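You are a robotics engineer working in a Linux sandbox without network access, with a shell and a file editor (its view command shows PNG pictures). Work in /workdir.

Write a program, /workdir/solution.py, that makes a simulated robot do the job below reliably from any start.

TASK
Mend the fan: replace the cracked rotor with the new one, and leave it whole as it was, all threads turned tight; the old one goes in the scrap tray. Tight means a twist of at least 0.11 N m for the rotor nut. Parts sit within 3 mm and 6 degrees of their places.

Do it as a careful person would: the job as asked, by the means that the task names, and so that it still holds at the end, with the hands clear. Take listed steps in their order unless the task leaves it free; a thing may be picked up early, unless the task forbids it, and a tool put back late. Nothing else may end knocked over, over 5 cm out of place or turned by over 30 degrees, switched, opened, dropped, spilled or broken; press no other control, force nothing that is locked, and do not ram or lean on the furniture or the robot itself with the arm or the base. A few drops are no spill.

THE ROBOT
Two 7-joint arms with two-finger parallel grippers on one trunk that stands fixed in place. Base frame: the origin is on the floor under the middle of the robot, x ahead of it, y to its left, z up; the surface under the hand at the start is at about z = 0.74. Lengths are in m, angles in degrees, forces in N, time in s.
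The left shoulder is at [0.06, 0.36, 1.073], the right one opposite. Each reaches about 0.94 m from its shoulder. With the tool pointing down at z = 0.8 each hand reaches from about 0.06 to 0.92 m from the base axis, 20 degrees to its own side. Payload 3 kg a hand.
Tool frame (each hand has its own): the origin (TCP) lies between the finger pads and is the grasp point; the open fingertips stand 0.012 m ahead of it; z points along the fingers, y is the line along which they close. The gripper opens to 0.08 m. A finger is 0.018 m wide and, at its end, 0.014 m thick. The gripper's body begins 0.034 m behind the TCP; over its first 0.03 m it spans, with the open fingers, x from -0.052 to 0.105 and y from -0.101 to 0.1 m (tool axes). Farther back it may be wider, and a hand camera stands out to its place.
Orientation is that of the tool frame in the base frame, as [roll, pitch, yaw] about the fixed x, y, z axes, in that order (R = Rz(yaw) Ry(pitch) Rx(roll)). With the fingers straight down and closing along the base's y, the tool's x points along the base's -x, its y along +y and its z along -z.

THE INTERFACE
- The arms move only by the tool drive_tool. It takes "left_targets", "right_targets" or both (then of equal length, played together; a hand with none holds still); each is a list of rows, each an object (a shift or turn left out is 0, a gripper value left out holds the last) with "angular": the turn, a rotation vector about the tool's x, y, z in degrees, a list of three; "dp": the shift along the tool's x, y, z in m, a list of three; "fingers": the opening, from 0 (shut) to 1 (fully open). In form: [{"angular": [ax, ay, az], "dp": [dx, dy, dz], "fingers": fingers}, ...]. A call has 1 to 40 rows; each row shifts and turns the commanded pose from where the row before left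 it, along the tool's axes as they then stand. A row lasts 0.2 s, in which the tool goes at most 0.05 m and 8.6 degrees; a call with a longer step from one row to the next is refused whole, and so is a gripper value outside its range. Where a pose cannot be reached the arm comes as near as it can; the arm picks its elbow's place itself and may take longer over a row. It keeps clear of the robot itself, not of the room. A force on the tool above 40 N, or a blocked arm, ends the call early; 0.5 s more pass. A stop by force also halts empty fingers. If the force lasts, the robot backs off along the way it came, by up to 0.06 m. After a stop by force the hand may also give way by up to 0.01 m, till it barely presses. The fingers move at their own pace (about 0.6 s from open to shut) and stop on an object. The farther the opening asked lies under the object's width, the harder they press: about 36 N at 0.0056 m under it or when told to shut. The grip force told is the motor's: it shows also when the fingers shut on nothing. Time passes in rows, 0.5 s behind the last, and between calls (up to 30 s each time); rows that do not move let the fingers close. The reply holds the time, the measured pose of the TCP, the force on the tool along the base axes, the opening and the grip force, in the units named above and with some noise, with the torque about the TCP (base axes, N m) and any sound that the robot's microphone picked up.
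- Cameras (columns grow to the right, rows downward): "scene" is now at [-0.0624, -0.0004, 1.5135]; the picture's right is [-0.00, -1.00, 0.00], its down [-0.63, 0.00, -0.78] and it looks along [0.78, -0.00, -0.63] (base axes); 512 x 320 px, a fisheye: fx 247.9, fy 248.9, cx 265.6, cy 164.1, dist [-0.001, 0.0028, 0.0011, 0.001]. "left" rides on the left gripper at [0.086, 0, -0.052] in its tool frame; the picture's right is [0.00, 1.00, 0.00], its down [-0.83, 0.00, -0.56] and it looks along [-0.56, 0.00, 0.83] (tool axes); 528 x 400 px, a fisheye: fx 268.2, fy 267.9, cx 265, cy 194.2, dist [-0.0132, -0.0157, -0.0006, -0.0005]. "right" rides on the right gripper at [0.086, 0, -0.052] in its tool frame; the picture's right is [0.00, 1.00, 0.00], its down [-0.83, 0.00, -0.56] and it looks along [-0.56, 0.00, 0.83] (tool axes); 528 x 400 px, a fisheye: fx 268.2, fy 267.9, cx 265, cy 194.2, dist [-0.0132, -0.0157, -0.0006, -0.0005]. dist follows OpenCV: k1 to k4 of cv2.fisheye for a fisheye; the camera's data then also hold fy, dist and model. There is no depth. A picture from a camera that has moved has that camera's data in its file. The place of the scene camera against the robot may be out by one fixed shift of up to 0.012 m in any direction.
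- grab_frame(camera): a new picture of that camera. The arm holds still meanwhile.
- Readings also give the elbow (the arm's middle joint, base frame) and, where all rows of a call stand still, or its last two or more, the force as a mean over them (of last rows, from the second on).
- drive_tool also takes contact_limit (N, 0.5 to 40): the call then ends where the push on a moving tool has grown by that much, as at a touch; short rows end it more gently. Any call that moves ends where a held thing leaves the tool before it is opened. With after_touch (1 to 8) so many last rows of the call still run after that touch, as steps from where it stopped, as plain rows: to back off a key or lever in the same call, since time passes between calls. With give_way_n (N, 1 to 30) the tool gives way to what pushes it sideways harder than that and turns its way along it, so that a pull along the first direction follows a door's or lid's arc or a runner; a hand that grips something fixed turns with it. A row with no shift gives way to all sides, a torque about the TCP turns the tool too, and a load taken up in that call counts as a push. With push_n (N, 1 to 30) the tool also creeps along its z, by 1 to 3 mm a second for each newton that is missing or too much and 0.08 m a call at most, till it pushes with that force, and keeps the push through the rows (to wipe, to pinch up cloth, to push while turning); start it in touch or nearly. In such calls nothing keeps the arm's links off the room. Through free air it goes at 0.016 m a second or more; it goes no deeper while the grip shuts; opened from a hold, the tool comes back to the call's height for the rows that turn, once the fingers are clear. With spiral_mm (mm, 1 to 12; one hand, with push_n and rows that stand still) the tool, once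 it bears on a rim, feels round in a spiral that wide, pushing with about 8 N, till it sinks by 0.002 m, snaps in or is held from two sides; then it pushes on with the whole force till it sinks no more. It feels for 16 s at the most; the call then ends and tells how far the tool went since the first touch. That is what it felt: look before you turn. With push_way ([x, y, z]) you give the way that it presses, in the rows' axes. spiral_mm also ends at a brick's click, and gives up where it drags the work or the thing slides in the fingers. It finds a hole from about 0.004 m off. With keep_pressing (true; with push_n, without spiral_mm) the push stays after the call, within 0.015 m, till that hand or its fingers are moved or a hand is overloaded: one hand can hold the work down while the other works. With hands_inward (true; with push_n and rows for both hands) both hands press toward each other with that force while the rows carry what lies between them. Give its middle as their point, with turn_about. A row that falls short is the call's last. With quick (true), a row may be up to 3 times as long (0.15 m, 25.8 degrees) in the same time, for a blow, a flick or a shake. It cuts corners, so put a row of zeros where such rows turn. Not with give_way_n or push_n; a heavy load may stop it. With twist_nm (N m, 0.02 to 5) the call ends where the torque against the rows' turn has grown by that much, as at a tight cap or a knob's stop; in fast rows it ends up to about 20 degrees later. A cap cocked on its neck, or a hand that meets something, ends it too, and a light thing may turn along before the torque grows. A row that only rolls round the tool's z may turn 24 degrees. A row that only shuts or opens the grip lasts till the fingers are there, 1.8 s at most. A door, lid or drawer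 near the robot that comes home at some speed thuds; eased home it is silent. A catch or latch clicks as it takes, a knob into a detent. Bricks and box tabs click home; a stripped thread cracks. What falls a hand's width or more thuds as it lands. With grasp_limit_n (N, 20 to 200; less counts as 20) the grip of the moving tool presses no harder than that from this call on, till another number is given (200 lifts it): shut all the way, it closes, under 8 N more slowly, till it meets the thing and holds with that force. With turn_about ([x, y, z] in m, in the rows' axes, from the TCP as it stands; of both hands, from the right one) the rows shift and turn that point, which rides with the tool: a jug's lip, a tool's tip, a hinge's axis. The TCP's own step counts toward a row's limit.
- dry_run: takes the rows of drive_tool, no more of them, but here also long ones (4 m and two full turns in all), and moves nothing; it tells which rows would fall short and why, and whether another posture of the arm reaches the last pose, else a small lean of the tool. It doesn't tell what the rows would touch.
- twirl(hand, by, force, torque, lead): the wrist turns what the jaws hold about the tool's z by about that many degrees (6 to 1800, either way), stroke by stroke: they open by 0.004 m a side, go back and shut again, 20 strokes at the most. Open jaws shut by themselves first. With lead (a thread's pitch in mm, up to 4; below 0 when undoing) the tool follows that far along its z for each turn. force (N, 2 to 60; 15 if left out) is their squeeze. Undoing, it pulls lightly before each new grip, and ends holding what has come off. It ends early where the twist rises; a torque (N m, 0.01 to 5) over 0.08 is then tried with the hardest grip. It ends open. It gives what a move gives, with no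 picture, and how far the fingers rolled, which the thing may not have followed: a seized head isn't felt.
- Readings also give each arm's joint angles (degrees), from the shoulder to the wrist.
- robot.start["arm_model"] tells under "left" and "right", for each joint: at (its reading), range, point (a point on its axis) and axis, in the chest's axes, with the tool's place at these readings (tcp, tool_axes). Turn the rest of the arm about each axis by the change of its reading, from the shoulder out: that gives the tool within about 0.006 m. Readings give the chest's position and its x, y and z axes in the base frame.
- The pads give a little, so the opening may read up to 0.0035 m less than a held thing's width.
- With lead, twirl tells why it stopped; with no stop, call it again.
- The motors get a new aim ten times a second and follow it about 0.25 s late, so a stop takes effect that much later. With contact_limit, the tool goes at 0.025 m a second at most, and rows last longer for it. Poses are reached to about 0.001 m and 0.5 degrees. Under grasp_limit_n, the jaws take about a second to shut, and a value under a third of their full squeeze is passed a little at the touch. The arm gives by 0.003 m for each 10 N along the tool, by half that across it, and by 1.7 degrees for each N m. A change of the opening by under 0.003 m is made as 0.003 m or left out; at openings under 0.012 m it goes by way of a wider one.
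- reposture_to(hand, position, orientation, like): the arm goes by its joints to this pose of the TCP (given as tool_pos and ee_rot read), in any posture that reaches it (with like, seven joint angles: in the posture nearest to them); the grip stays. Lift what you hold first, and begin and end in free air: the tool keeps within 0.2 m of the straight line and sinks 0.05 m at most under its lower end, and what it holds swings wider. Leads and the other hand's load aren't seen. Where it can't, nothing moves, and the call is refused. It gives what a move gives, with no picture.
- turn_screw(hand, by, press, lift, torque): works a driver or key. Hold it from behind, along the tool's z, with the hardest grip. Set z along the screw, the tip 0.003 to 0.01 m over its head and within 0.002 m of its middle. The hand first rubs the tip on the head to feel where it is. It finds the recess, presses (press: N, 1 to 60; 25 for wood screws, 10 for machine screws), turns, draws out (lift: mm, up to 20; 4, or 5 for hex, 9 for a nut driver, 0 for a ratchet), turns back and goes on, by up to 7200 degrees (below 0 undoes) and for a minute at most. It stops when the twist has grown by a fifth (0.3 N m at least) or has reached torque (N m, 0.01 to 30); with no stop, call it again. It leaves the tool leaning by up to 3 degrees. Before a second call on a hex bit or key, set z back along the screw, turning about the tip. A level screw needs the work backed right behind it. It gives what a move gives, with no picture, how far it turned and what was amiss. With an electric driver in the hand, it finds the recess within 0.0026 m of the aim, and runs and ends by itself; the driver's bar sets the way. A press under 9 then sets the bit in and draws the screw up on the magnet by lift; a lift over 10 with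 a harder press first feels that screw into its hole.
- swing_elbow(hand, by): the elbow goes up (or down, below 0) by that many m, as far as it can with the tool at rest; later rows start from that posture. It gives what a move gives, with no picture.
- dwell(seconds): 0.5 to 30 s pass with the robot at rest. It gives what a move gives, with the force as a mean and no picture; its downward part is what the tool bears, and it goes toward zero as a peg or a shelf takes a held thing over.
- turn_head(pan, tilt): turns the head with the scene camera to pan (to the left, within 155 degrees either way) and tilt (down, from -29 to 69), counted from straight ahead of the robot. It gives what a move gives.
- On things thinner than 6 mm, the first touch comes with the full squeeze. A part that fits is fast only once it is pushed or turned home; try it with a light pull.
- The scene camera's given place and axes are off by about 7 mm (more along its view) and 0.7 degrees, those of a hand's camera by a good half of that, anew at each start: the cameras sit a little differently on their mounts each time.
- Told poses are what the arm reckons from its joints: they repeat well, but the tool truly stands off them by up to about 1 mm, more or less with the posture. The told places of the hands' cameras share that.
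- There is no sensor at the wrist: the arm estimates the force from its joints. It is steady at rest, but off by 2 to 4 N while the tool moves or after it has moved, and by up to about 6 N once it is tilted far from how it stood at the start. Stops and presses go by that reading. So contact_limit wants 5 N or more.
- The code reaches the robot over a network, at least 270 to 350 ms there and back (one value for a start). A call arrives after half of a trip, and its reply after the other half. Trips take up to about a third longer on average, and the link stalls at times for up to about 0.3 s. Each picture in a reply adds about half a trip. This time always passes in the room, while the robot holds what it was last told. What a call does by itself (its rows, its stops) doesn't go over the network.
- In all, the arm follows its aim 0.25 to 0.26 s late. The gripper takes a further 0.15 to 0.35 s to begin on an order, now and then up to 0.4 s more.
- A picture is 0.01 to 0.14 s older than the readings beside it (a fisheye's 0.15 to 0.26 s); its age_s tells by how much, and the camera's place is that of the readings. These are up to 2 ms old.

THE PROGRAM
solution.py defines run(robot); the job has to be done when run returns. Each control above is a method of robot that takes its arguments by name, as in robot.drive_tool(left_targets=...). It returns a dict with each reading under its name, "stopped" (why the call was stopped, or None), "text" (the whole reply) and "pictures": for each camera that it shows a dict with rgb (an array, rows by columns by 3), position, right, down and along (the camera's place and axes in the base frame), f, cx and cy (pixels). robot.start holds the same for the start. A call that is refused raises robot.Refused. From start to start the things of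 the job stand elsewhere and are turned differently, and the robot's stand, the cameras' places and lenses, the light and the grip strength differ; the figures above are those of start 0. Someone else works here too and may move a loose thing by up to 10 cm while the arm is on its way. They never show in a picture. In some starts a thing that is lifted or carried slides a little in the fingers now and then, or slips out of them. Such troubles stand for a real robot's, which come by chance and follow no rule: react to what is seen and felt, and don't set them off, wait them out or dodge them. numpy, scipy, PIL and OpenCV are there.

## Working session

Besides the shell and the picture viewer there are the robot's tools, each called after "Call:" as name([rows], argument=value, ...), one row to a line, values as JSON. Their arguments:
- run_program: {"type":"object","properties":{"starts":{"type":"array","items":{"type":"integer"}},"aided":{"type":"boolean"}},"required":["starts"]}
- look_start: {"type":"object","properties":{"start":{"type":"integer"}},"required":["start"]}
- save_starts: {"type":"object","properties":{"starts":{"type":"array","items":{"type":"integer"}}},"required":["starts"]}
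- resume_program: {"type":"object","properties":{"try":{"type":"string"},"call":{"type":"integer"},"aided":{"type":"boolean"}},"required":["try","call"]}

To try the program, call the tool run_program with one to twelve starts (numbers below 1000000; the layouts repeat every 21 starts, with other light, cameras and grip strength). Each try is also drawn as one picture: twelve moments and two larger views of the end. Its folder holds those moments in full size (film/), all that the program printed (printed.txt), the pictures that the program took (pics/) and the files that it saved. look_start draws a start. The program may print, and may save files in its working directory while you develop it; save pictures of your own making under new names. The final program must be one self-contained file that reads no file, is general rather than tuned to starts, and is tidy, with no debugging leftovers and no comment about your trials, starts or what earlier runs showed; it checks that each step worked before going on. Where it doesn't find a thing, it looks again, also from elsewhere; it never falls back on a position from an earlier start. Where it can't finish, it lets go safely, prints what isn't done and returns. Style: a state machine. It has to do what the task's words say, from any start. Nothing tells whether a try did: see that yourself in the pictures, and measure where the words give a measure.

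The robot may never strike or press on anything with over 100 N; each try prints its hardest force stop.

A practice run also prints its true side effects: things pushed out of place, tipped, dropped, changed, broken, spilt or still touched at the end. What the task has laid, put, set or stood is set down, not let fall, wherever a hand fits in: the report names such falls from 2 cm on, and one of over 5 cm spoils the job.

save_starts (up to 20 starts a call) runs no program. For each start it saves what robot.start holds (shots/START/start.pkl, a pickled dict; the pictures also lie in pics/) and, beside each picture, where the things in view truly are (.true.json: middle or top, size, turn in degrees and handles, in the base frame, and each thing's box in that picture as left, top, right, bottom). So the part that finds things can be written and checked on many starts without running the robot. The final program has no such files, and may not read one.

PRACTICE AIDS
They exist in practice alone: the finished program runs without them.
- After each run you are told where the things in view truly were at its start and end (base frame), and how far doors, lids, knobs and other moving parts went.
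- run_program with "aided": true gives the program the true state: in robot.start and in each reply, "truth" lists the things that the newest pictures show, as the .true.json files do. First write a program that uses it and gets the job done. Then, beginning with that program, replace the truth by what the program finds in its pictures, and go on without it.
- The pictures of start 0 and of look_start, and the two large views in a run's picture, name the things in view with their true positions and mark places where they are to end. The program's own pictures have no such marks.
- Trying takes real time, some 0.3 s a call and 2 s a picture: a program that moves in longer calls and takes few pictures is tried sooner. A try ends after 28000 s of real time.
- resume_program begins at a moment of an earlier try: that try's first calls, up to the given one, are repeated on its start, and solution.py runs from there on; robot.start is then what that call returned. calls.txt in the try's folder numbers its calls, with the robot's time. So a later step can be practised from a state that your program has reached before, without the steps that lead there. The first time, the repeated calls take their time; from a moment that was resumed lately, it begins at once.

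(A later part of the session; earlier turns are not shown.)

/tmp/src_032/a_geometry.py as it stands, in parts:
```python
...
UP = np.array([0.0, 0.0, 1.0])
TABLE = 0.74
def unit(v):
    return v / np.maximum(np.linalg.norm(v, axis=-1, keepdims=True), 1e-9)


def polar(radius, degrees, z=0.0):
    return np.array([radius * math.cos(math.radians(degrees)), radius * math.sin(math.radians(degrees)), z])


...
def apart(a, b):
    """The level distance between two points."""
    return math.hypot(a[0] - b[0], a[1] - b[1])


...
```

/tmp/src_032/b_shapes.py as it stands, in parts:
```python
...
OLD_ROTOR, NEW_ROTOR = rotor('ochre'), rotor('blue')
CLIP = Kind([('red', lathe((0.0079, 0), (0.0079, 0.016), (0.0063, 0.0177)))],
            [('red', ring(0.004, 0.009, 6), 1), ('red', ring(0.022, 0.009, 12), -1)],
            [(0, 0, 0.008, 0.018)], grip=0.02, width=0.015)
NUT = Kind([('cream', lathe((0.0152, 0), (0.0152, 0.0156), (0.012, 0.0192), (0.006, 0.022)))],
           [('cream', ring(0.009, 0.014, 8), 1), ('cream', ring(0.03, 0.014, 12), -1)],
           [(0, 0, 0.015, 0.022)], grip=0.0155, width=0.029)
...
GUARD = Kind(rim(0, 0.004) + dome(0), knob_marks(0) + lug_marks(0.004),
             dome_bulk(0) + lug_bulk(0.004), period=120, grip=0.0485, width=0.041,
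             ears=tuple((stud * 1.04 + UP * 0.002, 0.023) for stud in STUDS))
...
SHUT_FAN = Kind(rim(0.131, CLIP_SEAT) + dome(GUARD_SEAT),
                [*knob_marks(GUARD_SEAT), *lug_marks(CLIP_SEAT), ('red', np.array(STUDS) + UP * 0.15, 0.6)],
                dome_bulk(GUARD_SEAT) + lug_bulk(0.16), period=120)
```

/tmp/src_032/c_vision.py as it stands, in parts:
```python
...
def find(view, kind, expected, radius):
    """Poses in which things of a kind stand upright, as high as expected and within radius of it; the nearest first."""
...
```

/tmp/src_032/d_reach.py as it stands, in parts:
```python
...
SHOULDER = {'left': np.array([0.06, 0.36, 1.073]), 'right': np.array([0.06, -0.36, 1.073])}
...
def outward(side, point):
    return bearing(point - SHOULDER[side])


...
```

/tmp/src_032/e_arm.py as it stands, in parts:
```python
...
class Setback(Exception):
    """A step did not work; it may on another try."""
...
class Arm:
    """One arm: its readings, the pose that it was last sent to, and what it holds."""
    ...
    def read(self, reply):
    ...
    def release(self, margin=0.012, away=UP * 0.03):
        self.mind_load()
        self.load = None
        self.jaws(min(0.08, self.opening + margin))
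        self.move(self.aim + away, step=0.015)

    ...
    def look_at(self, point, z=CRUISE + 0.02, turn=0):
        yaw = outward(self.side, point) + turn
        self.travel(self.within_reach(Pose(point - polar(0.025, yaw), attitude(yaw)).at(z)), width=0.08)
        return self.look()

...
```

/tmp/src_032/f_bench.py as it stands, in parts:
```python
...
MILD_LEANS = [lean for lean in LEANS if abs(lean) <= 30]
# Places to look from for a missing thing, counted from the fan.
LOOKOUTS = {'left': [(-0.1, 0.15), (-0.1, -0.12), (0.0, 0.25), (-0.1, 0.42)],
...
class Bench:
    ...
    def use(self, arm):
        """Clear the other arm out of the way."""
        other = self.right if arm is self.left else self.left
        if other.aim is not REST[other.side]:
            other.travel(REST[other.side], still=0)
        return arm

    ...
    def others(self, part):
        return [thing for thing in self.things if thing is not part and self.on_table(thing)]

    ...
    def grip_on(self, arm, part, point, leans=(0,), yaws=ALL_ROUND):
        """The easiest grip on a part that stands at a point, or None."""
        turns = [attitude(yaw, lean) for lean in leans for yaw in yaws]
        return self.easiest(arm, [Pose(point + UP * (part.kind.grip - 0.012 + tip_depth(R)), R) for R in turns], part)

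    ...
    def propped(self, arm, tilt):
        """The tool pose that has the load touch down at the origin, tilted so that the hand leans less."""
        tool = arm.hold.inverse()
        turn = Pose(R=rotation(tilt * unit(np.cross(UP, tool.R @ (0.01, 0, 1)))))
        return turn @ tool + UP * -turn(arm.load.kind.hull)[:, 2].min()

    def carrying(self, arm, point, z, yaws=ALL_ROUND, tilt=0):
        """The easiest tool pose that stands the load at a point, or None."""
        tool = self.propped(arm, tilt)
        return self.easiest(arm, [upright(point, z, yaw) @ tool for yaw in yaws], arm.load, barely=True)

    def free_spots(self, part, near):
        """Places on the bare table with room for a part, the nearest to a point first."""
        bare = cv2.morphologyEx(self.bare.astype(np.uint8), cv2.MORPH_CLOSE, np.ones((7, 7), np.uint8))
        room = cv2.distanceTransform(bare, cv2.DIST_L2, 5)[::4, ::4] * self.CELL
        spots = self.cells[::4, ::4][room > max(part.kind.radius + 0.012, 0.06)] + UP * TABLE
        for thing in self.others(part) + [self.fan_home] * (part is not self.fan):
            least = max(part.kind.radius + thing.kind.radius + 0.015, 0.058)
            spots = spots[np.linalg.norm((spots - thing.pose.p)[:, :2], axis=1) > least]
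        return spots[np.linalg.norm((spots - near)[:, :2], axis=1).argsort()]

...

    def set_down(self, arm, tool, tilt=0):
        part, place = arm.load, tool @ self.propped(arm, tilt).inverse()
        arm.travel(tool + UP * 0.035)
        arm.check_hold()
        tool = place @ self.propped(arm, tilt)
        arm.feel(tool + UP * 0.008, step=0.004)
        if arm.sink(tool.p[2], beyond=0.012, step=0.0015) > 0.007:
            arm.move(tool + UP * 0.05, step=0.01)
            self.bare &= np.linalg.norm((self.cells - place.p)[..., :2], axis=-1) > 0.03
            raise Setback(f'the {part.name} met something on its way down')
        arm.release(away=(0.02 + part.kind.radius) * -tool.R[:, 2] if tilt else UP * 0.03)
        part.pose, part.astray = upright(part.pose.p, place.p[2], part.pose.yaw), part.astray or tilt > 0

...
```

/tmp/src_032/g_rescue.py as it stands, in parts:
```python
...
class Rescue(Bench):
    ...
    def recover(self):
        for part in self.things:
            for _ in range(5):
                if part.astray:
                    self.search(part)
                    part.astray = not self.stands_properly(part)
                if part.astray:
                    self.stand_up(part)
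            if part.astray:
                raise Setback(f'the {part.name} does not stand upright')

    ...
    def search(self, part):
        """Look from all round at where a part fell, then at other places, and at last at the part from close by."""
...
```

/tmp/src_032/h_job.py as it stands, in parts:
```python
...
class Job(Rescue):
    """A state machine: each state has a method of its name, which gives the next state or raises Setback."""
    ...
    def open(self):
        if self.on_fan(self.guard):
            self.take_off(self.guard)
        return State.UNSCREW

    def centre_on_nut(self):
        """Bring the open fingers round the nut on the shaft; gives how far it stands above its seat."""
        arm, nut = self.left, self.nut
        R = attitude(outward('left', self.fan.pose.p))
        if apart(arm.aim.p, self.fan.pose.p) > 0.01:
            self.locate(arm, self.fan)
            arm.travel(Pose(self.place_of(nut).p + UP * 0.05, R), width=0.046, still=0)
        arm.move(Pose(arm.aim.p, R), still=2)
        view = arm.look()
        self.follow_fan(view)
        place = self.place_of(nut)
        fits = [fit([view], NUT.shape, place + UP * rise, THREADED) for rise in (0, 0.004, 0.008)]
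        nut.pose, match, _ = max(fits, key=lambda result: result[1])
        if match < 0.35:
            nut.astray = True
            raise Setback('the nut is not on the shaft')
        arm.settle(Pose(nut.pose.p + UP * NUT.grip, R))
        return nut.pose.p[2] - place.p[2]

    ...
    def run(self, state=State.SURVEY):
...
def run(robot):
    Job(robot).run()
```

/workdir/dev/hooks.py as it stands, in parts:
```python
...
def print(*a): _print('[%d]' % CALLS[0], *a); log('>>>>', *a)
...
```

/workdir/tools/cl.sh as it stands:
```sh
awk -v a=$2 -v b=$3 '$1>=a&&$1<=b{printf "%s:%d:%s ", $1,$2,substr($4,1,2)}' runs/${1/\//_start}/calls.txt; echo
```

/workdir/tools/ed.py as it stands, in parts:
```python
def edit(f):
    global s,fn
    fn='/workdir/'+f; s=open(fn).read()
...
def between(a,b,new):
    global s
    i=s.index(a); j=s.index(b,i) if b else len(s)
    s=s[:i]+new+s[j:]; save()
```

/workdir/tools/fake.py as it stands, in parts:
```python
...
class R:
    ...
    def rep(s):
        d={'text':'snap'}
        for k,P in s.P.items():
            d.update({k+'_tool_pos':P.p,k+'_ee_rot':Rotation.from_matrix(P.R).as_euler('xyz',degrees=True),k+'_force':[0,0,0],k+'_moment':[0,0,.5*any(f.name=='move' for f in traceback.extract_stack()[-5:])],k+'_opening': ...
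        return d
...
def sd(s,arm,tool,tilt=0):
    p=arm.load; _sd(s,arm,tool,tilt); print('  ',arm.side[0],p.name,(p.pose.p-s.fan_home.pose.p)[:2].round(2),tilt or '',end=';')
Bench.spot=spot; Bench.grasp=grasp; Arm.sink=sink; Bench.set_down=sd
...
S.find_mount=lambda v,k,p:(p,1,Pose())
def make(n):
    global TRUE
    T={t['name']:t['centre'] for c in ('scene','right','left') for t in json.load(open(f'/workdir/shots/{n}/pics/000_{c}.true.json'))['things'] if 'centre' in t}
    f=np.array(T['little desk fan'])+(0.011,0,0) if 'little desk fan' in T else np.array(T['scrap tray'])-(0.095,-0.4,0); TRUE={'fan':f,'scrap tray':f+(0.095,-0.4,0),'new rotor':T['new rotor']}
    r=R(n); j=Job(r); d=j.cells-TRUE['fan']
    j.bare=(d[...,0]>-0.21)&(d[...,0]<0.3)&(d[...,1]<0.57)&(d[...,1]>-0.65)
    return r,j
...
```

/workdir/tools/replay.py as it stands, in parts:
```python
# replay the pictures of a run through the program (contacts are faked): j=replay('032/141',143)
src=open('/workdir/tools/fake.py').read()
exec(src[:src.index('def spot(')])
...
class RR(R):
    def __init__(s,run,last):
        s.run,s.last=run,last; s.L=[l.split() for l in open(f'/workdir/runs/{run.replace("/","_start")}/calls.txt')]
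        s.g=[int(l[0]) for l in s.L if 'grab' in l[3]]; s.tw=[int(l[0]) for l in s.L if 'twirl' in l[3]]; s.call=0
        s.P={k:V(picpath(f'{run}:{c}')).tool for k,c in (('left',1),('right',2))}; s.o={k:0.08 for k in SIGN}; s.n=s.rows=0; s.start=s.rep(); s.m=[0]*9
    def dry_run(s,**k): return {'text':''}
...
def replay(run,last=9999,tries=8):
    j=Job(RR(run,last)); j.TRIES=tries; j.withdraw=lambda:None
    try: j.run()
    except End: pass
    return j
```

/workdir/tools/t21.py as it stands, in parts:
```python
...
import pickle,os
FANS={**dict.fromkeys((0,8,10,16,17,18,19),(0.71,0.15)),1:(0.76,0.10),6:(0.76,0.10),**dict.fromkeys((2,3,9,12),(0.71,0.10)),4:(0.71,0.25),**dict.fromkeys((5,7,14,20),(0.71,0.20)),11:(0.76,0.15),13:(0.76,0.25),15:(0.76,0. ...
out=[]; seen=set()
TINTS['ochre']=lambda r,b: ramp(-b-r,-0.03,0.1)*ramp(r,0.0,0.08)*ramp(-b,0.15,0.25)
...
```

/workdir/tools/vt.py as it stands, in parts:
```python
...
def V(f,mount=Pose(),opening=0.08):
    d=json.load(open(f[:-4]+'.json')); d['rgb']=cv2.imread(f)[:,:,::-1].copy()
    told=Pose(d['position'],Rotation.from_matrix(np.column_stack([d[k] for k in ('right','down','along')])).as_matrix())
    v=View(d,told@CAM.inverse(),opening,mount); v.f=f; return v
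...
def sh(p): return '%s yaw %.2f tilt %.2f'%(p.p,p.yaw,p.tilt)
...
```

View /workdir/view/a.png

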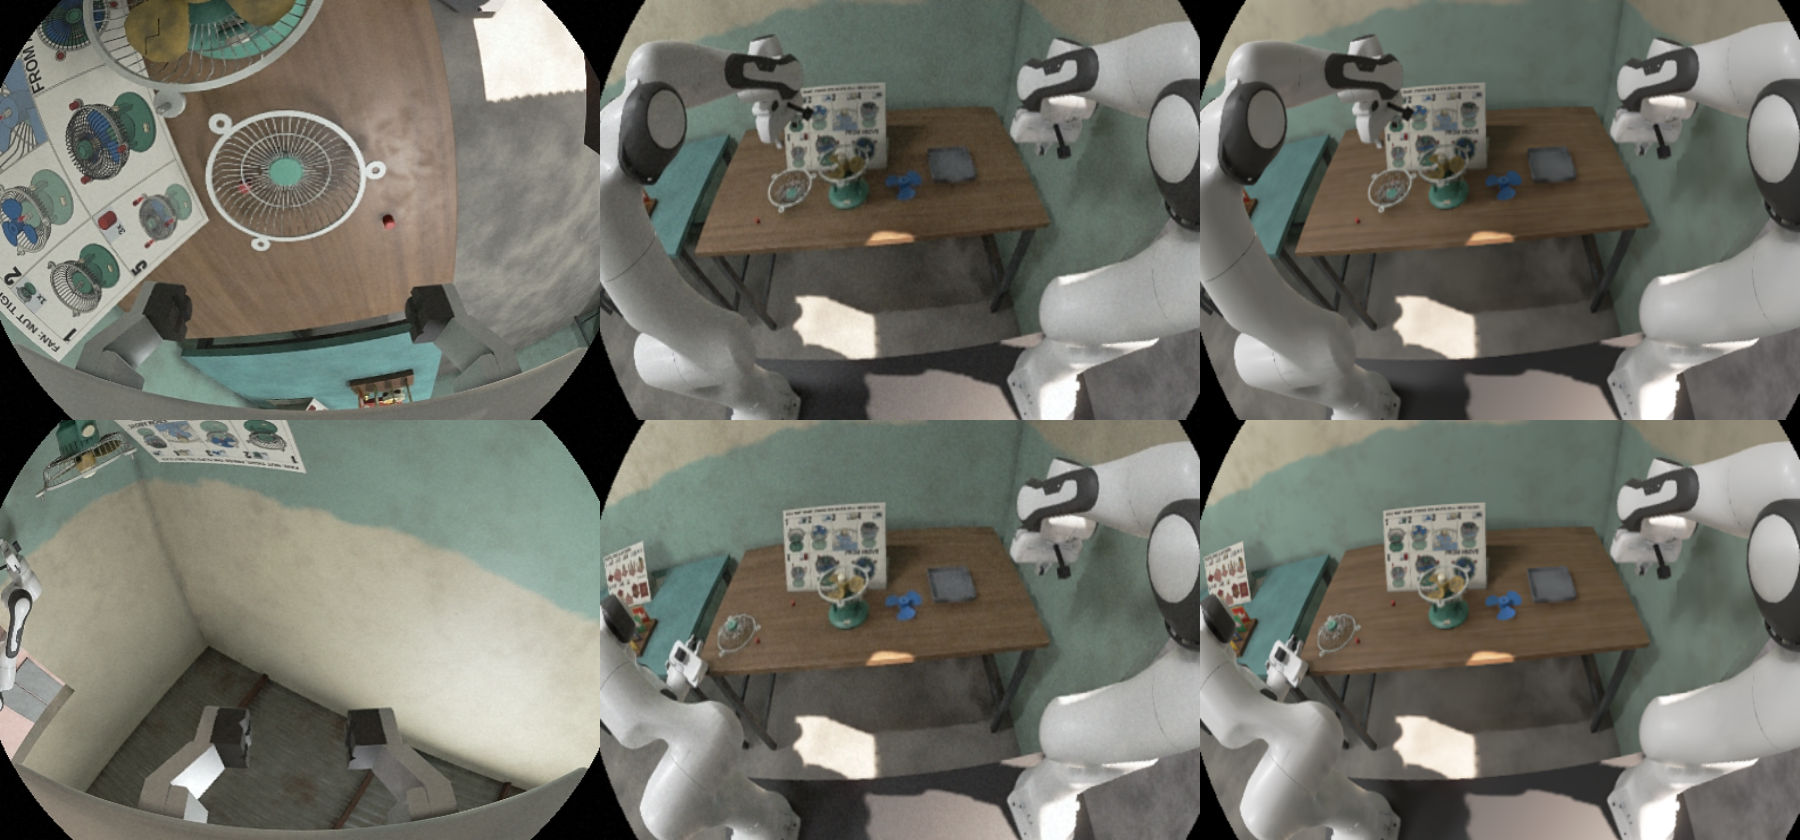

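```bash
cd /workdir; python3 - <<'E'
import glob,re,numpy as np,collections
c=collections.Counter(); n=0
for f in sorted(glob.glob('/workdir/runs/*/printed.txt')):
    if int(f.split('/')[3][:3]) in (19,20,21,25,30,32):
        n+=1
        for m in re.findall(r'trying to (.*): the (.*) slipped',open(f).read()): c[m]+=1
print(n,dict(c))
R=collections.defaultdict(list)
for f in sorted(glob.glob('/workdir/runs/0[12]*/log.txt')):
    pos={};drop=None;fan=None
    for l in open(f):
        w=l.split()
        if len(w)>5 and w[0].isdigit() and w[2] in 'LR': last=np.array(eval(w[4]))
        m=re.match(r' +(?:spot )?fan \w+ \[(.*?)\]',l)
        if m: fan=np.array(m[1].split(),float)
        m=re.search(r'the ([a-z ]+?) slipped',l.split(':')[-1])
        if m: drop=(m[1],last)
        m=re.match(r' +search (.*?) \[(.*?)\] yaw \S+ tilt (\S+)',l)
        if m and drop and m[1]==drop[0] and fan is not None:
            p=np.array(m[2].split(),float); R[m[1]].append('%s->%s'%(((drop[1]-fan)*100).round().astype(int).tolist(),((p-fan)*100).round().astype(int).tolist())); drop=None
for k,v in R.items(): print(k,' '.join(x.replace(' ','') for x in v))
E
```

```text
72 {('lift the guard off', 'guard'): 4, ('take the cracked rotor off', 'cracked rotor'): 1, ('press the clips home', 'clip'): 6, ('put the guard back', 'guard'): 3, ('bring the new rotor within reach', 'new rotor'): 1, ('turn the nut on tight', 'nut'): 2, ('pull the clips off', 'clip'): 1}
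clip [-26,-57,30]->[-10,12,2] [-26,-57,30]->[-9,28,1] [-26,-62,30]->[-5,30,2] [-21,-57,30]->[-5,27,0] [-21,-57,30]->[-5,31,1] [-26,-57,30]->[1,6,17] [-26,-57,30]->[5,30,1] [-21,-52,30]->[5,-9,14] [-21,-52,30]->[28,41,0] [-21,-52,30]->[5,-9,14] [-21,-57,30]->[11,21,1] [-26,-62,30]->[-4,30,0] [-26,-62,30]->[0,11,0] [-21,-52,30]->[-1,12,0] [-21,-62,30]->[-1,12,0]
guard [-26,-67,30]->[-10,45,0] [-26,-62,30]->[-4,47,0] [-26,-52,30]->[-4,45,0] [-21,-57,30]->[-6,31,5] [-21,-57,30]->[-6,22,5] [-21,-52,30]->[-4,30,5] [-21,-57,30]->[-4,33,5] [-21,-57,30]->[-4,25,5] [-21,-57,30]->[0,0,14] [-21,-52,30]->[-4,23,5] [-21,-57,30]->[0,0,14]
nut [-26,-52,30]->[32,-27,16] [-21,-52,30]->[-3,8,14] [-21,-52,30]->[-1,16,0] [-21,-62,30]->[-8,49,3] [-26,-52,30]->[-1,5,11] [-26,-57,30]->[5,19,1] [-21,-52,30]->[0,0,15] [-21,-62,30]->[1,5,12] [-26,-57,30]->[-11,24,2] [-21,-67,30]->[-4,15,2] [-21,-62,30]->[-1,11,0]
new rotor [5,-20,5]->[5,-19,0] [-5,-21,24]->[-6,-26,0] [14,-21,5]->[13,-21,0] [-20,-57,30]->[-1,-3,11] [-20,-57,29]->[-13,-23,2] [-20,-57,30]->[-8,-14,0] [-21,-62,30]->[-1,-3,11] [-21,-62,30]->[0,-17,0] [-21,-57,30]->[-4,-15,3] [-21,-57,30]->[7,-13,3]
cracked rotor [0,0,22]->[0,0,11] [1,-4,24]->[1,-4,14] [2,-10,24]->[-2,-17,3]
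```

```bash
cd /workdir; tail -n +50 tools/fake.py; cat tools/t16.py; cat tools/mkdrop.py
```

```text
    r=R(n); j=Job(r); d=j.cells-TRUE['fan']
    j.bare=(d[...,0]>-0.21)&(d[...,0]<0.3)&(d[...,1]<0.57)&(d[...,1]>-0.65)
    return r,j
if __name__=='__main__':
  for n in sys.argv[1:]:
    r,j=make(n); t=time.time(); print(n,TRUE['fan'][:2].round(2),TRUE['new rotor']); j.run(); print('   calls',r.n,'rows',r.rows,'cpu %.0f'%(time.time()-t))
# planning of stand_up for typical falls
import sys; sys.argv=sys.argv[:1]+sys.argv[1:]; sys.path.insert(0,'/workdir/tools')
from fake import *
import fake
np.set_printoptions(suppress=True,precision=3)
def upto(n,state):
    r,j=make(n); st=State.SURVEY
    while st is not state: st=getattr(j,st.name.lower())()
    print(); return r,j
_g=Bench.grasp
def g(s,arm,part,w=None):
    if w: print('\n   grip',arm.side,part.name,w,arm.pose.p,'z',arm.pose.R[:,2],'x',arm.pose.R[:,0],end=' ')
    _g(s,arm,part,w)
Bench.grasp=g
for n in sys.argv[1:]:
    r,j=upto(n,State.OPEN); j.fan.kind=OPEN_FAN; f=j.fan.pose.p
    for off,yaw in (((-0.06,0.3),20),((0.1,0.25),70),((-0.1,0.45),50)):
        j.guard.pose=Pose([f[0]+off[0],f[1]+off[1],0.787],spin(yaw)@rotation([180,0,0])); j.guard.astray=True; t=time.time()
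        try: j.stand_up(j.guard)
        except Setback as e: print(e)
        print('cpu %.0f'%(time.time()-t)); r.m=[]
    for a in (100,180,-60):
        R=spin(a+90)@rotation([0,90,0]); P=Pose(f+polar(0.057,a,0.116)-R[:,2]*0.0095,R); j.old.pose=j.place_of(j.old); j.old.astray=False
        for k in range(2):
            j.nut.pose=P; j.nut.astray=True; t=time.time()
            try: j.stand_up(j.nut)
            except Setback as e: print(e)
        print('cpu %.0f'%(time.time()-t)); r.m=[]
# mkdrop.py start:name:in|out:dist:zmin ... -> dev/drop.py
import sys,pickle
T={}
for a in sys.argv[1:]:
    n,name,way,d,z=a.split(':'); s=pickle.load(open(f'/workdir/shots/{n}/start.pkl','rb'))
    T[tuple(s['left_tool_pos'])+tuple(s['right_tool_pos'])]=(name,way,float(d),float(z))
open('/workdir/dev/drop.py','w').write('DROPS = %r\n'%T+'''
_init, _move = Job.__init__, Arm.move
def __init__(s, robot):
    global JOB, DROP
    _init(s, robot); JOB = s
    DROP = DROPS[min(DROPS, key=lambda k: np.linalg.norm(np.array(k) - [*robot.start['left_tool_pos'], *robot.start['right_tool_pos']]))]
def move(s, *targets, width=None, step=0.04, still=0):
    global DROP
    if DROP and s.load and s.load.name.startswith(DROP[0]):
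        poses = [s.aim] + route(s.side, s.aim, targets, 0.005, roll=s.roll)
        ds = [apart(p.p, JOB.fan.pose.p) for p in poses]
        for i, p in enumerate(poses):
            if p.p[2] >= DROP[3] and (ds[i] >= DROP[2] if DROP[1] == 'out' else ds[0] > 0.14 and ds[i] <= DROP[2]):
                print('DROP', DROP); DROP = None
                _move(s, *poses[i::-8][::-1], step=step)
                s.play([{'fingers': min(1, (s.opening + 0.008) / 0.08)}]); s.jaws(0); s.halted()
    return _move(s, *targets, width=width, step=step, still=still)
Job.__init__, Arm.move = __init__, move
''')
```

```bash
cd /workdir; cat > tools/t31.py <<'E'
exec(open('/workdir/tools/replay.py').read())
_l=Arm.look; last=[None]
def lk(a):
    p=J.fan.pose
    if p and (last[0] is None or apart(p.p,last[0].p)>0.002 or abs(p.yaw-last[0].yaw)>2): print(a.robot.call,sh(p)); last[0]=p
    return _l(a)
Arm.look=lk
J=Job(RR(sys.argv[1],9999)); J.TRIES=1; print(J.left.robot.tw)
try: J.run()
except End: pass
E
python3 tools/t31.py 032/136 2>&1 | cut -c1-150 | head -20
```

```text
[130, 137, 141, 145, 211, 215, 219, 236]
2 [0.7077 0.1486 0.74  ] yaw -0.05 tilt 0.00
13 [0.7107 0.1495 0.74  ] yaw 0.10 tilt 0.00
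   (off track at 234 [0.711  0.1492 0.8952] [0.6872 0.1572 1.    ] )
   (off track at 238 [0.7118 0.1493 0.8952] [0.6568 0.6007 1.    ] )
   (off track at 252 [0.6872 0.1569 0.9993] [0.6633 0.6286 1.    ] )
   (off track at 254 [0.6584 0.5996 0.9998] [0.68   0.6127 0.8285] )
   (off track at 256 [0.6807 0.6087 0.8275] [0.6799 0.6091 0.7885] )
   (off track at 260 [0.6811 0.6085 0.7879] [0.7113 0.1496 0.9735] )
   (off track at 263 [0.7112 0.149  0.9724] [0.6875 0.1573 1.    ] )
   (off track at 269 [0.6875 0.1566 0.999 ] [0.7104 0.1746 1.    ] )
326 [0.6976 0.1627 0.74  ] yaw -11.09 tilt 0.00
The fan is mended and the cracked rotor is in the tray.
```

```bash
cd /workdir; cat > tools/t32.py <<'E'
exec(open('/workdir/tools/replay.py').read())
run='032/136'; j=replay(run,30); fan=j.fan.pose
for c in j.left.robot.g:
    f=picpath(f'{run}:{c}')
    if c<265 or 'left' not in f: continue
    v=V(f,j.left.mount); ps=find(v,SHUT_FAN,fan,0.04)
    if ps and apart(v.tool.p,fan.p)<0.15: print(c,v.tool.p,sh(ps[0]))
E
python3 tools/t32.py; bash tools/cl.sh 032/136 265 358
```

```text
269 [0.6875 0.1566 0.999 ] [0.7112 0.1496 0.74  ] yaw -0.58 tilt 0.00
271 [0.6875 0.1566 0.999 ] [0.7112 0.1496 0.74  ] yaw -0.57 tilt 0.00
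283 [0.7599 0.0629 0.9436] [0.7113 0.1495 0.74  ] yaw -0.43 tilt 0.00
289 [0.7369 0.073  0.9991] [0.7109 0.1495 0.74  ] yaw -0.12 tilt 0.00
298 [0.6875 0.156  0.9997] [0.7106 0.1493 0.74  ] yaw 0.03 tilt 0.00
309 [0.7613 0.234  0.9448] [0.7112 0.1494 0.74  ] yaw 0.19 tilt 0.00
318 [0.7342 0.2405 0.9955] [0.6976 0.1624 0.74  ] yaw 108.78 tilt 0.00
326 [0.6872 0.1563 0.9992] [0.6976 0.1627 0.74  ] yaw 108.91 tilt 0.00
346 [0.5769 0.1888 0.9989] [0.6977 0.1627 0.74  ] yaw 109.06 tilt 0.00
354 [0.6741 0.1693 0.9998] [0.6976 0.163  0.74  ] yaw 108.96 tilt 0.00
265:922:dr 266:924:dr 267:925:dr 268:928:dr 269:928:gr 270:930:dr 271:930:gr 272:934:dr 273:934:gr 274:940:dr 275:940:gr 276:942:dr 277:943:dr 278:945:dr 279:946:dr 280:946:gr 281:948:dr 282:953:dr 283:954:gr 284:956:dr 285:959:dr 286:960:dr 287:961:dr 288:964:dr 289:964:gr 290:968:dr 291:970:dr 292:972:dr 293:973:dr 294:975:dr 295:976:dr 296:979:dr 297:981:dr 298:982:gr 299:985:dr 300:985:gr 301:991:dr 302:991:gr 303:993:dr 304:995:dr 305:997:dr 306:997:gr 307:999:dr 308:1003:dr 309:1004:gr 310:1006:dr 311:1008:dr 312:1009:dr 313:1011:dr 314:1029:dr 315:1031:dr 316:1032:dr 317:1035:dr 318:1036:gr 319:1040:dr 320:1043:dr 321:1044:dr 322:1045:dr 323:1047:dr 324:1049:dr 325:1052:dr 326:1053:gr 327:1056:dr 328:1057:gr 329:1062:dr 330:1063:gr 331:1065:dr 332:1066:dr 333:1068:dr 334:1069:dr 335:1070:gr 336:1071:dr 337:1076:dr 338:1076:gr 339:1078:dr 340:1080:dr 341:1081:dr 342:1084:dr 343:1085:dr 344:1086:dr 345:1088:dr 346:1089:gr 347:1093:dr 348:1095:dr 349:1096:dr 350:1098:dr 351:1099:dr 352:1101:dr 353:1104:dr 354:1104:gr 355:1107:dr 356:1111:dr 357:1111:gr 358:1115:dr 
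```

```bash
cd /workdir; python3 - <<'E'
exec(open('/workdir/tools/ed.py').read())
edit('src/h_job.py')
rep("if apart(arm.aim.p, self.fan.pose.p) > 0.01:","if apart(arm.aim.p, self.fan.pose.p) > 0.004:")
edit('src/g_rescue.py')
rep("""                if part.astray:
                    self.search(part)
""","""                if part.astray:
                    self.spot(self.use(self.left).look_at(self.fan.pose.p), self.fan, 0.04)
                    self.search(part)
""")
edit('src/f_bench.py')
between("    def free_spots","    def set_down",'''    def free_spots(self, part, near, ease=1.0):
        """Places on the bare table with room for a part, the nearest to a point first; `ease` scales the margins."""
        bare = cv2.morphologyEx(self.bare.astype(np.uint8), cv2.MORPH_CLOSE, np.ones((7, 7), np.uint8))
        room = cv2.distanceTransform(bare, cv2.DIST_L2, 5)[::4, ::4] * self.CELL
        border = 0.105 if part.kind.small else part.kind.radius + 0.012
        spots = self.cells[::4, ::4][room > ease * border] + UP * TABLE
        for thing in self.others(part) + [self.fan_home] * (part is not self.fan):
            least = max(part.kind.radius + thing.kind.radius + ease * 0.015, 0.058)
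            spots = spots[np.linalg.norm((spots - thing.pose.p)[:, :2], axis=1) > least]
        return spots[np.linalg.norm((spots - near)[:, :2], axis=1).argsort()]

    def berth(self, part):
        """Where a part had best wait: a rotor between the hands, small parts beside the way that the guard takes."""
        if part.kind.small:
            return self.fan.pose.p + (0.12, 0.34, 0)
        return self.fan.pose.p + ((-0.08, 0.46, 0) if part is self.guard else (-0.12, -0.22, 0))

    def park(self, arm):
        """Set the load down on the table, if possible where the arm that needs it next can take it up again."""
        part = arm.load
        takers = (self.right, self.left) if part is self.old else (self.left, self.right)
        tilts = [tilt for tilt in range(0, 181, 10) if abs(self.propped(arm, tilt).R[2, 1]) < 0.15]
        for ease, tilt, taker, reach in itertools.product((1.0, 0.5), tilts, takers, (0.74, 0.82)):
            handy = [spot for spot in self.free_spots(part, self.berth(part), ease)
                     if max(apart(spot, SHOULDER[one.side]) for one in (arm, taker)) < reach]
            for spot in handy[:150]:
                tool = self.carrying(arm, spot, TABLE, tilt=tilt)
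                if tool and self.grip_on(taker, part, spot + polar(0.01, outward(taker.side, spot))):
                    return self.set_down(arm, tool, tilt)
        raise Setback(f'there is no room for the {part.name}')

''')
rep("""        arm.release(away=(0.02 + part.kind.radius) * -tool.R[:, 2] if tilt else UP * 0.03)
""","""        backward = unit(np.maximum(-tool.R[:, 2], (-1, -1, 0.1)))
        arm.release(away=(0.02 + part.kind.radius) * backward if tilt else UP * 0.03)
""")
E
tools/build.sh
python3 - <<'E'
s=open('/workdir/tools/fake.py').read()
s=s.replace("j.bare=(d[...,0]>-0.21)&(d[...,0]<0.3)&(d[...,1]<0.57)&(d[...,1]>-0.65)","j.bare=(d[...,0]>-0.205)&(d[...,0]<0.49)&(d[...,1]<0.62)&(d[...,1]>-0.72)&~((d[...,0]>0.15)&(abs(d[...,1])<0.24))")
open('/workdir/tools/fake.py','w').write(s)
E
timeout 550 python3 tools/fake.py 0 2 4 6 13 15 2>&1 | sed 's/dry [0-9]* //g; s/  */ /g' | cut -c1-300 | head -30
```

```text
1677 solution.py
0 [0.71 0.15] [0.751, -0.03, 0.754]
 r new rotor [-0.11 -0.22] ; l clip [0.07 0.34] ; l clip [0.05 0.28] ; l clip [0.05 0.4 ] ; l guard [-0.07 0.46] ; l nut [0.01 0.34] ; r cracked rotor [ 0.1 -0.4] ;The fan is mended and the cracked rotor is in the tray.
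 calls 187 rows 1712 cpu 13
2 [0.71 0.1 ] [0.755, -0.098, 0.754]
 r new rotor [-0.11 -0.21] ; l clip [0.07 0.35] ; l clip [0.05 0.29] ; l clip [0.07 0.41] ; l guard [-0.07 0.47] ; l nut [0.01 0.35] ; r cracked rotor [ 0.09 -0.4 ] ;The fan is mended and the cracked rotor is in the tray.
 calls 188 rows 1736 cpu 13
4 [0.71 0.25] [0.896, 0.136, 0.754]
 unreachable left (array([0.6 , 0.07 , 0.772]), 0.517, 27.962, 68.1, 113.461) ['park', 'sd', 'set_down', 'sink', 'move']
 unreachable left (array([0.6 , 0.07 , 0.772]), 0.517, 27.962, 68.1, 113.461) ['park', 'sd', 'set_down', 'release', 'jaws']
 l new rotor [-0.11 -0.18] ; l clip [0.05 0.34] ; l clip [0.05 0.28] ; l clip [0.03 0.4 ] ; l guard [-0.07 0.5 ] ; l nut [-0.01 0.34] ; l cracked rotor [-0.11 -0.34] ; r cracked rotor [ 0.09 -0.4 ] ;The fan is mended and the cracked rotor is in the tray.
 calls 214 rows 1917 cpu 11
6 [0.76 0.1 ] [0.695, -0.092, 0.754]
 l clip [0.02 0.35] ; l clip [0.02 0.29] ; l clip [0.02 0.41] ; l guard [-0.1 0.47] ; l nut [0.02 0.23] ; r cracked rotor [ 0.09 -0.4 ] ;The fan is mended and the cracked rotor is in the tray.
 calls 181 rows 1763 cpu 10
Traceback (most recent call last):
 File "/workdir/tools/fake.py", line 55, in <module>
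 r,j=make(n); t=time.time(); print(n,TRUE['fan'][:2].round(2),TRUE['new rotor']); j.run(); print(' calls',r.n,'rows',r.rows,'cpu %.0f'%(time.time()-t))
 ~~~~^^^
 File "/workdir/tools/fake.py", line 49, in make
 f=np.array(T['little desk fan'])+(0.011,0,0) if 'little desk fan' in T else np.array(T['scrap tray'])-(0.095,-0.4,0); TRUE={'fan':f,'scrap tray':f+(0.095,-0.4,0),'new rotor':T['new rotor']}
 ~^^^^^^^^^^^^^^
KeyError: 'scrap tray'
```

```bash
cd /workdir; python3 - <<'E'
exec(open('/workdir/tools/ed.py').read())
edit('src/f_bench.py')
between("    def berth","    def park","")
rep("self.free_spots(part, self.berth(part), ease)","self.free_spots(part, self.fan.pose.p + BERTHS[part.kind], ease)")
rep("""# Places to look from""","""# Where parts had best wait, counted from the fan, so that none is carried over another.
BERTHS = {CLIP: (0.1, 0.46, 0), NUT: (0.1, 0.28, 0), GUARD: (-0.08, 0.29, 0),
          OLD_ROTOR: (-0.12, -0.22, 0), NEW_ROTOR: (-0.12, -0.22, 0)}
# Places to look from""")
edit('tools/fake.py')
between("    f=np.array(T['little","TRUE={'fan'","    f=np.array([*FANS[int(n)%21],0.8]); ")
rep("def make(n):","FANS={**dict.fromkeys((0,8,10,16,17,18,19),(0.71,0.15)),1:(0.76,0.10),6:(0.76,0.10),**dict.fromkeys((2,3,9,12),(0.71,0.10)),4:(0.71,0.25),**dict.fromkeys((5,7,14,20),(0.71,0.20)),11:(0.76,0.15),13:(0.76,0.25),15:(0.76,0.20)}\ndef make(n):")
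rep("tilt or '',end=';')","'tilt %d tool %s z %s'%(tilt,tool.p.round(2),tool.R[:,2].round(2)) if tool.R[2,2]>-0.8 else '',end=';')")
edit('tools/t16.py')
between("    for a in (100,180,-60):",None,"")
E
tools/build.sh; (timeout 550 python3 tools/fake.py 0 2 4 6 13 15 2>&1 | sed 's/dry [0-9]* //g; s/  */ /g' | cut -c1-250 | head -30) > /tmp/o1 & timeout 500 python3 tools/t16.py 0 2 4 6 15 2>&1 | sed 's/dry [0-9]* //g; s/  */ /g' | grep -v 'l clip' | cut -c1-250 | head -60; wait; cat /tmp/o1
```

```text
1674 solution.py

 grip left guard 0.023 [0.668 0.551 0.785] z [-0.159 -0.9 -0.407] x [-0.071 -0.401 0.914] l guard [-0.07 0.28] tilt 40 tool [0.59 0.48 0.86] z [ 0.68 -0.68 -0.28];cpu 0

 grip left guard 0.023 [0.744 0.479 0.785] z [ 0.587 -0.7 -0.407] x [ 0.261 -0.312 0.914] l guard [-0.07 0.28] tilt 40 tool [0.59 0.48 0.86] z [ 0.68 -0.68 -0.28];cpu 0

 grip left guard 0.023 [0.575 0.697 0.785] z [ 0.312 -0.858 -0.407] x [ 0.139 -0.382 0.914] l guard [-0.07 0.28] tilt 40 tool [0.59 0.48 0.86] z [ 0.68 -0.68 -0.28];cpu 0

 grip left guard 0.023 [0.668 0.501 0.785] z [-0.159 -0.9 -0.407] x [-0.071 -0.401 0.914] l guard [-0.07 0.29] tilt 40 tool [0.59 0.44 0.86] z [ 0.68 -0.68 -0.28];cpu 0

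 grip left guard 0.023 [0.744 0.429 0.785] z [ 0.587 -0.7 -0.407] x [ 0.261 -0.312 0.914] l guard [-0.07 0.29] tilt 40 tool [0.59 0.44 0.86] z [ 0.68 -0.68 -0.28];cpu 0

 grip left guard 0.023 [0.575 0.647 0.785] z [ 0.312 -0.858 -0.407] x [ 0.139 -0.382 0.914] l guard [-0.07 0.29] tilt 40 tool [0.59 0.44 0.86] z [ 0.68 -0.68 -0.28];cpu 0
 unreachable left (array([0.6 , 0.07 , 0.772]), 0.517, 27.962, 68.1, 113.461) ['park', 'sd', 'set_down', 'sink', 'move']
 unreachable left (array([0.6 , 0.07 , 0.772]), 0.517, 27.962, 68.1, 113.461) ['park', 'sd', 'set_down', 'release', 'jaws']

 grip left guard 0.023 [0.668 0.651 0.785] z [-0.116 -0.659 -0.743] x [-0.129 -0.732 0.669] l guard [-0.07 0.28] tilt 50 tool [0.58 0.56 0.89] z [ 0.87 -0.5 -0.03];cpu 0

 grip left guard 0.023 [0.744 0.579 0.785] z [ 0.587 -0.7 -0.407] x [ 0.261 -0.312 0.914] l guard [-0.07 0.28] tilt 40 tool [0.57 0.57 0.86] z [ 0.83 -0.48 -0.28];cpu 0

 grip left guard 0.023 [0.575 0.797 0.785] z [ 0.296 -0.814 -0.5 ] x [ 0.171 -0.47 0.866] l guard [-0.07 0.28] tilt 40 tool [0.57 0.57 0.86] z [ 0.85 -0.49 -0.17];cpu 0

 grip left guard 0.023 [0.718 0.501 0.785] z [-0.15 -0.853 -0.5 ] x [-0.087 -0.492 0.866] l guard [-0.08 0.27] tilt 40 tool [0.63 0.42 0.86] z [ 0.7 -0.7 -0.17];cpu 0

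 grip left guard 0.023 [0.794 0.429 0.785] z [ 0.587 -0.7 -0.407] x [ 0.261 -0.312 0.914] l guard [-0.08 0.27] tilt 40 tool [0.63 0.42 0.86] z [ 0.68 -0.68 -0.28];cpu 0

 grip left guard 0.023 [0.625 0.647 0.785] z [ 0.312 -0.858 -0.407] x [ 0.139 -0.382 0.914] l guard [-0.08 0.27] tilt 40 tool [0.63 0.42 0.86] z [ 0.68 -0.68 -0.28];cpu 0

 grip left guard 0.023 [0.718 0.601 0.785] z [-0.102 -0.579 -0.809] x [-0.14 -0.797 0.588] l guard [-0.08 0.23] tilt 50 tool [0.63 0.48 0.89] z [ 0.71 -0.71 0.07];cpu 0

 grip left guard 0.023 [0.794 0.529 0.785] z [ 0.52 -0.62 -0.588] x [ 0.378 -0.45 0.809] l guard [-0.08 0.23] tilt 40 tool [0.63 0.48 0.86] z [ 0.71 -0.71 -0.07];cpu 0

 grip left guard 0.023 [0.625 0.747 0.785] z [ 0.312 -0.858 -0.407] x [ 0.139 -0.382 0.914] l guard [-0.08 0.23] tilt 40 tool [0.63 0.48 0.86] z [ 0.68 -0.68 -0.28];cpu 0
0 [0.71 0.15] [0.751, -0.03, 0.754]
 r new rotor [-0.11 -0.22] ; l clip [0.05 0.44] ; l clip [0.03 0.5 ] ; l clip [0.07 0.38] ; l guard [-0.07 0.28] ; l nut [0.07 0.32] ; r cracked rotor [ 0.1 -0.4] ;The fan is mended and the cracked rotor is in the tray.
 calls 187 rows 1724 cpu 13
2 [0.71 0.1 ] [0.755, -0.098, 0.754]
 r new rotor [-0.11 -0.21] ; l clip [0.07 0.43] ; l clip [0.05 0.49] ; l clip [0.01 0.43] ; l guard [-0.07 0.29] ; l nut [0.07 0.31] ; r cracked rotor [ 0.09 -0.4 ] ;The fan is mended and the cracked rotor is in the tray.
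 calls 187 rows 1725 cpu 12
4 [0.71 0.25] [0.896, 0.136, 0.754]
 unreachable left (array([0.6 , 0.07 , 0.772]), 0.517, 27.962, 68.1, 113.461) ['park', 'sd', 'set_down', 'sink', 'move']
 unreachable left (array([0.6 , 0.07 , 0.772]), 0.517, 27.962, 68.1, 113.461) ['park', 'sd', 'set_down', 'release', 'jaws']
 l new rotor [-0.11 -0.18] ; l clip [0.03 0.4 ] ; l clip [-0.01 0.46] ; l clip [0.05 0.34] ; l guard [-0.07 0.28] ; l nut [0.03 0.18] ; l cracked rotor [-0.11 -0.34] ; r cracked rotor [ 0.09 -0.4 ] ;The fan is mended and the cracked rotor is in the t
 calls 214 rows 1906 cpu 11
6 [0.76 0.1 ] [0.695, -0.092, 0.754]
 l clip [0.02 0.43] ; l clip [-0. 0.49] ; l clip [0.02 0.37] ; l guard [-0.08 0.27] ; l nut [0.02 0.17] ; r cracked rotor [ 0.09 -0.4 ] ;The fan is mended and the cracked rotor is in the tray.
 calls 180 rows 1772 cpu 11
13 [0.76 0.25] [0.745, 0.056, 0.754]
 l clip [-0.02 0.4 ] ; l clip [-0. 0.34] ; l clip [-0.06 0.46] ; l guard [-0.1 0.26] ; l nut [0.02 0.18] ; l cracked rotor [-0.12 -0.32] ; r cracked rotor [ 0.09 -0.4 ] ;The fan is mended and the cracked rotor is in the tray.
 calls 185 rows 1674 cpu 6
15 [0.76 0.2 ] [0.716, -0.016, 0.754]
 l clip [-0.02 0.45] ; l clip [-0. 0.39] ; l clip [0.02 0.33] ; l guard [-0.08 0.23] ; l nut [-0.06 0.37] ; l cracked rotor [-0.12 -0.37] ; r cracked rotor [ 0.09 -0.4 ] ;The fan is mended and the cracked rotor is in the tray.
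 calls 187 rows 1699 cpu 9
```

```bash
cd /workdir && ls && wc -l src/*.py solution.py && cat tools/build.sh && cat tools/mkdrop.py
```

```text
dev
pics
runs
shots
solution.py
src
start0
tools
view
    86 src/a_geometry.py
   122 src/b_shapes.py
   309 src/c_vision.py
   175 src/d_reach.py
   183 src/e_arm.py
   420 src/f_bench.py
   127 src/g_rescue.py
   252 src/h_job.py
  1674 solution.py
  3348 total
#!/bin/bash
# build.sh [dev [STOP [snapfile]]]
cd /workdir; cat src/[a-z]_*.py > solution.py
if [ "$1" = dev ]; then
  echo "STOP = '$2'" >> solution.py; echo "SNAP = '$( [ -n "$3" ] && cat $3 )'" >> solution.py; cat dev/hooks.py >> solution.py
  [ -n "$EXTRA" ] && cat $EXTRA >> solution.py
fi
python3 -c "import solution" && wc -l solution.py
# mkdrop.py start:name:in|out:dist:zmin ... -> dev/drop.py
import sys,pickle
T={}
for a in sys.argv[1:]:
    n,name,way,d,z=a.split(':'); s=pickle.load(open(f'/workdir/shots/{n}/start.pkl','rb'))
    T[tuple(s['left_tool_pos'])+tuple(s['right_tool_pos'])]=(name,way,float(d),float(z))
open('/workdir/dev/drop.py','w').write('DROPS = %r\n'%T+'''
_init, _move = Job.__init__, Arm.move
def __init__(s, robot):
    global JOB, DROP
    _init(s, robot); JOB = s
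    DROP = DROPS[min(DROPS, key=lambda k: np.linalg.norm(np.array(k) - [*robot.start['left_tool_pos'], *robot.start['right_tool_pos']]))]
def move(s, *targets, width=None, step=0.04, still=0):
    global DROP
    if DROP and s.load and s.load.name.startswith(DROP[0]):
        poses = [s.aim] + route(s.side, s.aim, targets, 0.005, roll=s.roll)
        ds = [apart(p.p, JOB.fan.pose.p) for p in poses]
        for i, p in enumerate(poses):
            if p.p[2] >= DROP[3] and (ds[i] >= DROP[2] if DROP[1] == 'out' else ds[0] > 0.14 and ds[i] <= DROP[2]):
                print('DROP', DROP); DROP = None
                _move(s, *poses[i::-8][::-1], step=step)
                s.play([{'fingers': min(1, (s.opening + 0.008) / 0.08)}]); s.jaws(0); s.halted()
    return _move(s, *targets, width=width, step=step, still=still)
Job.__init__, Arm.move = __init__, move
''')
```

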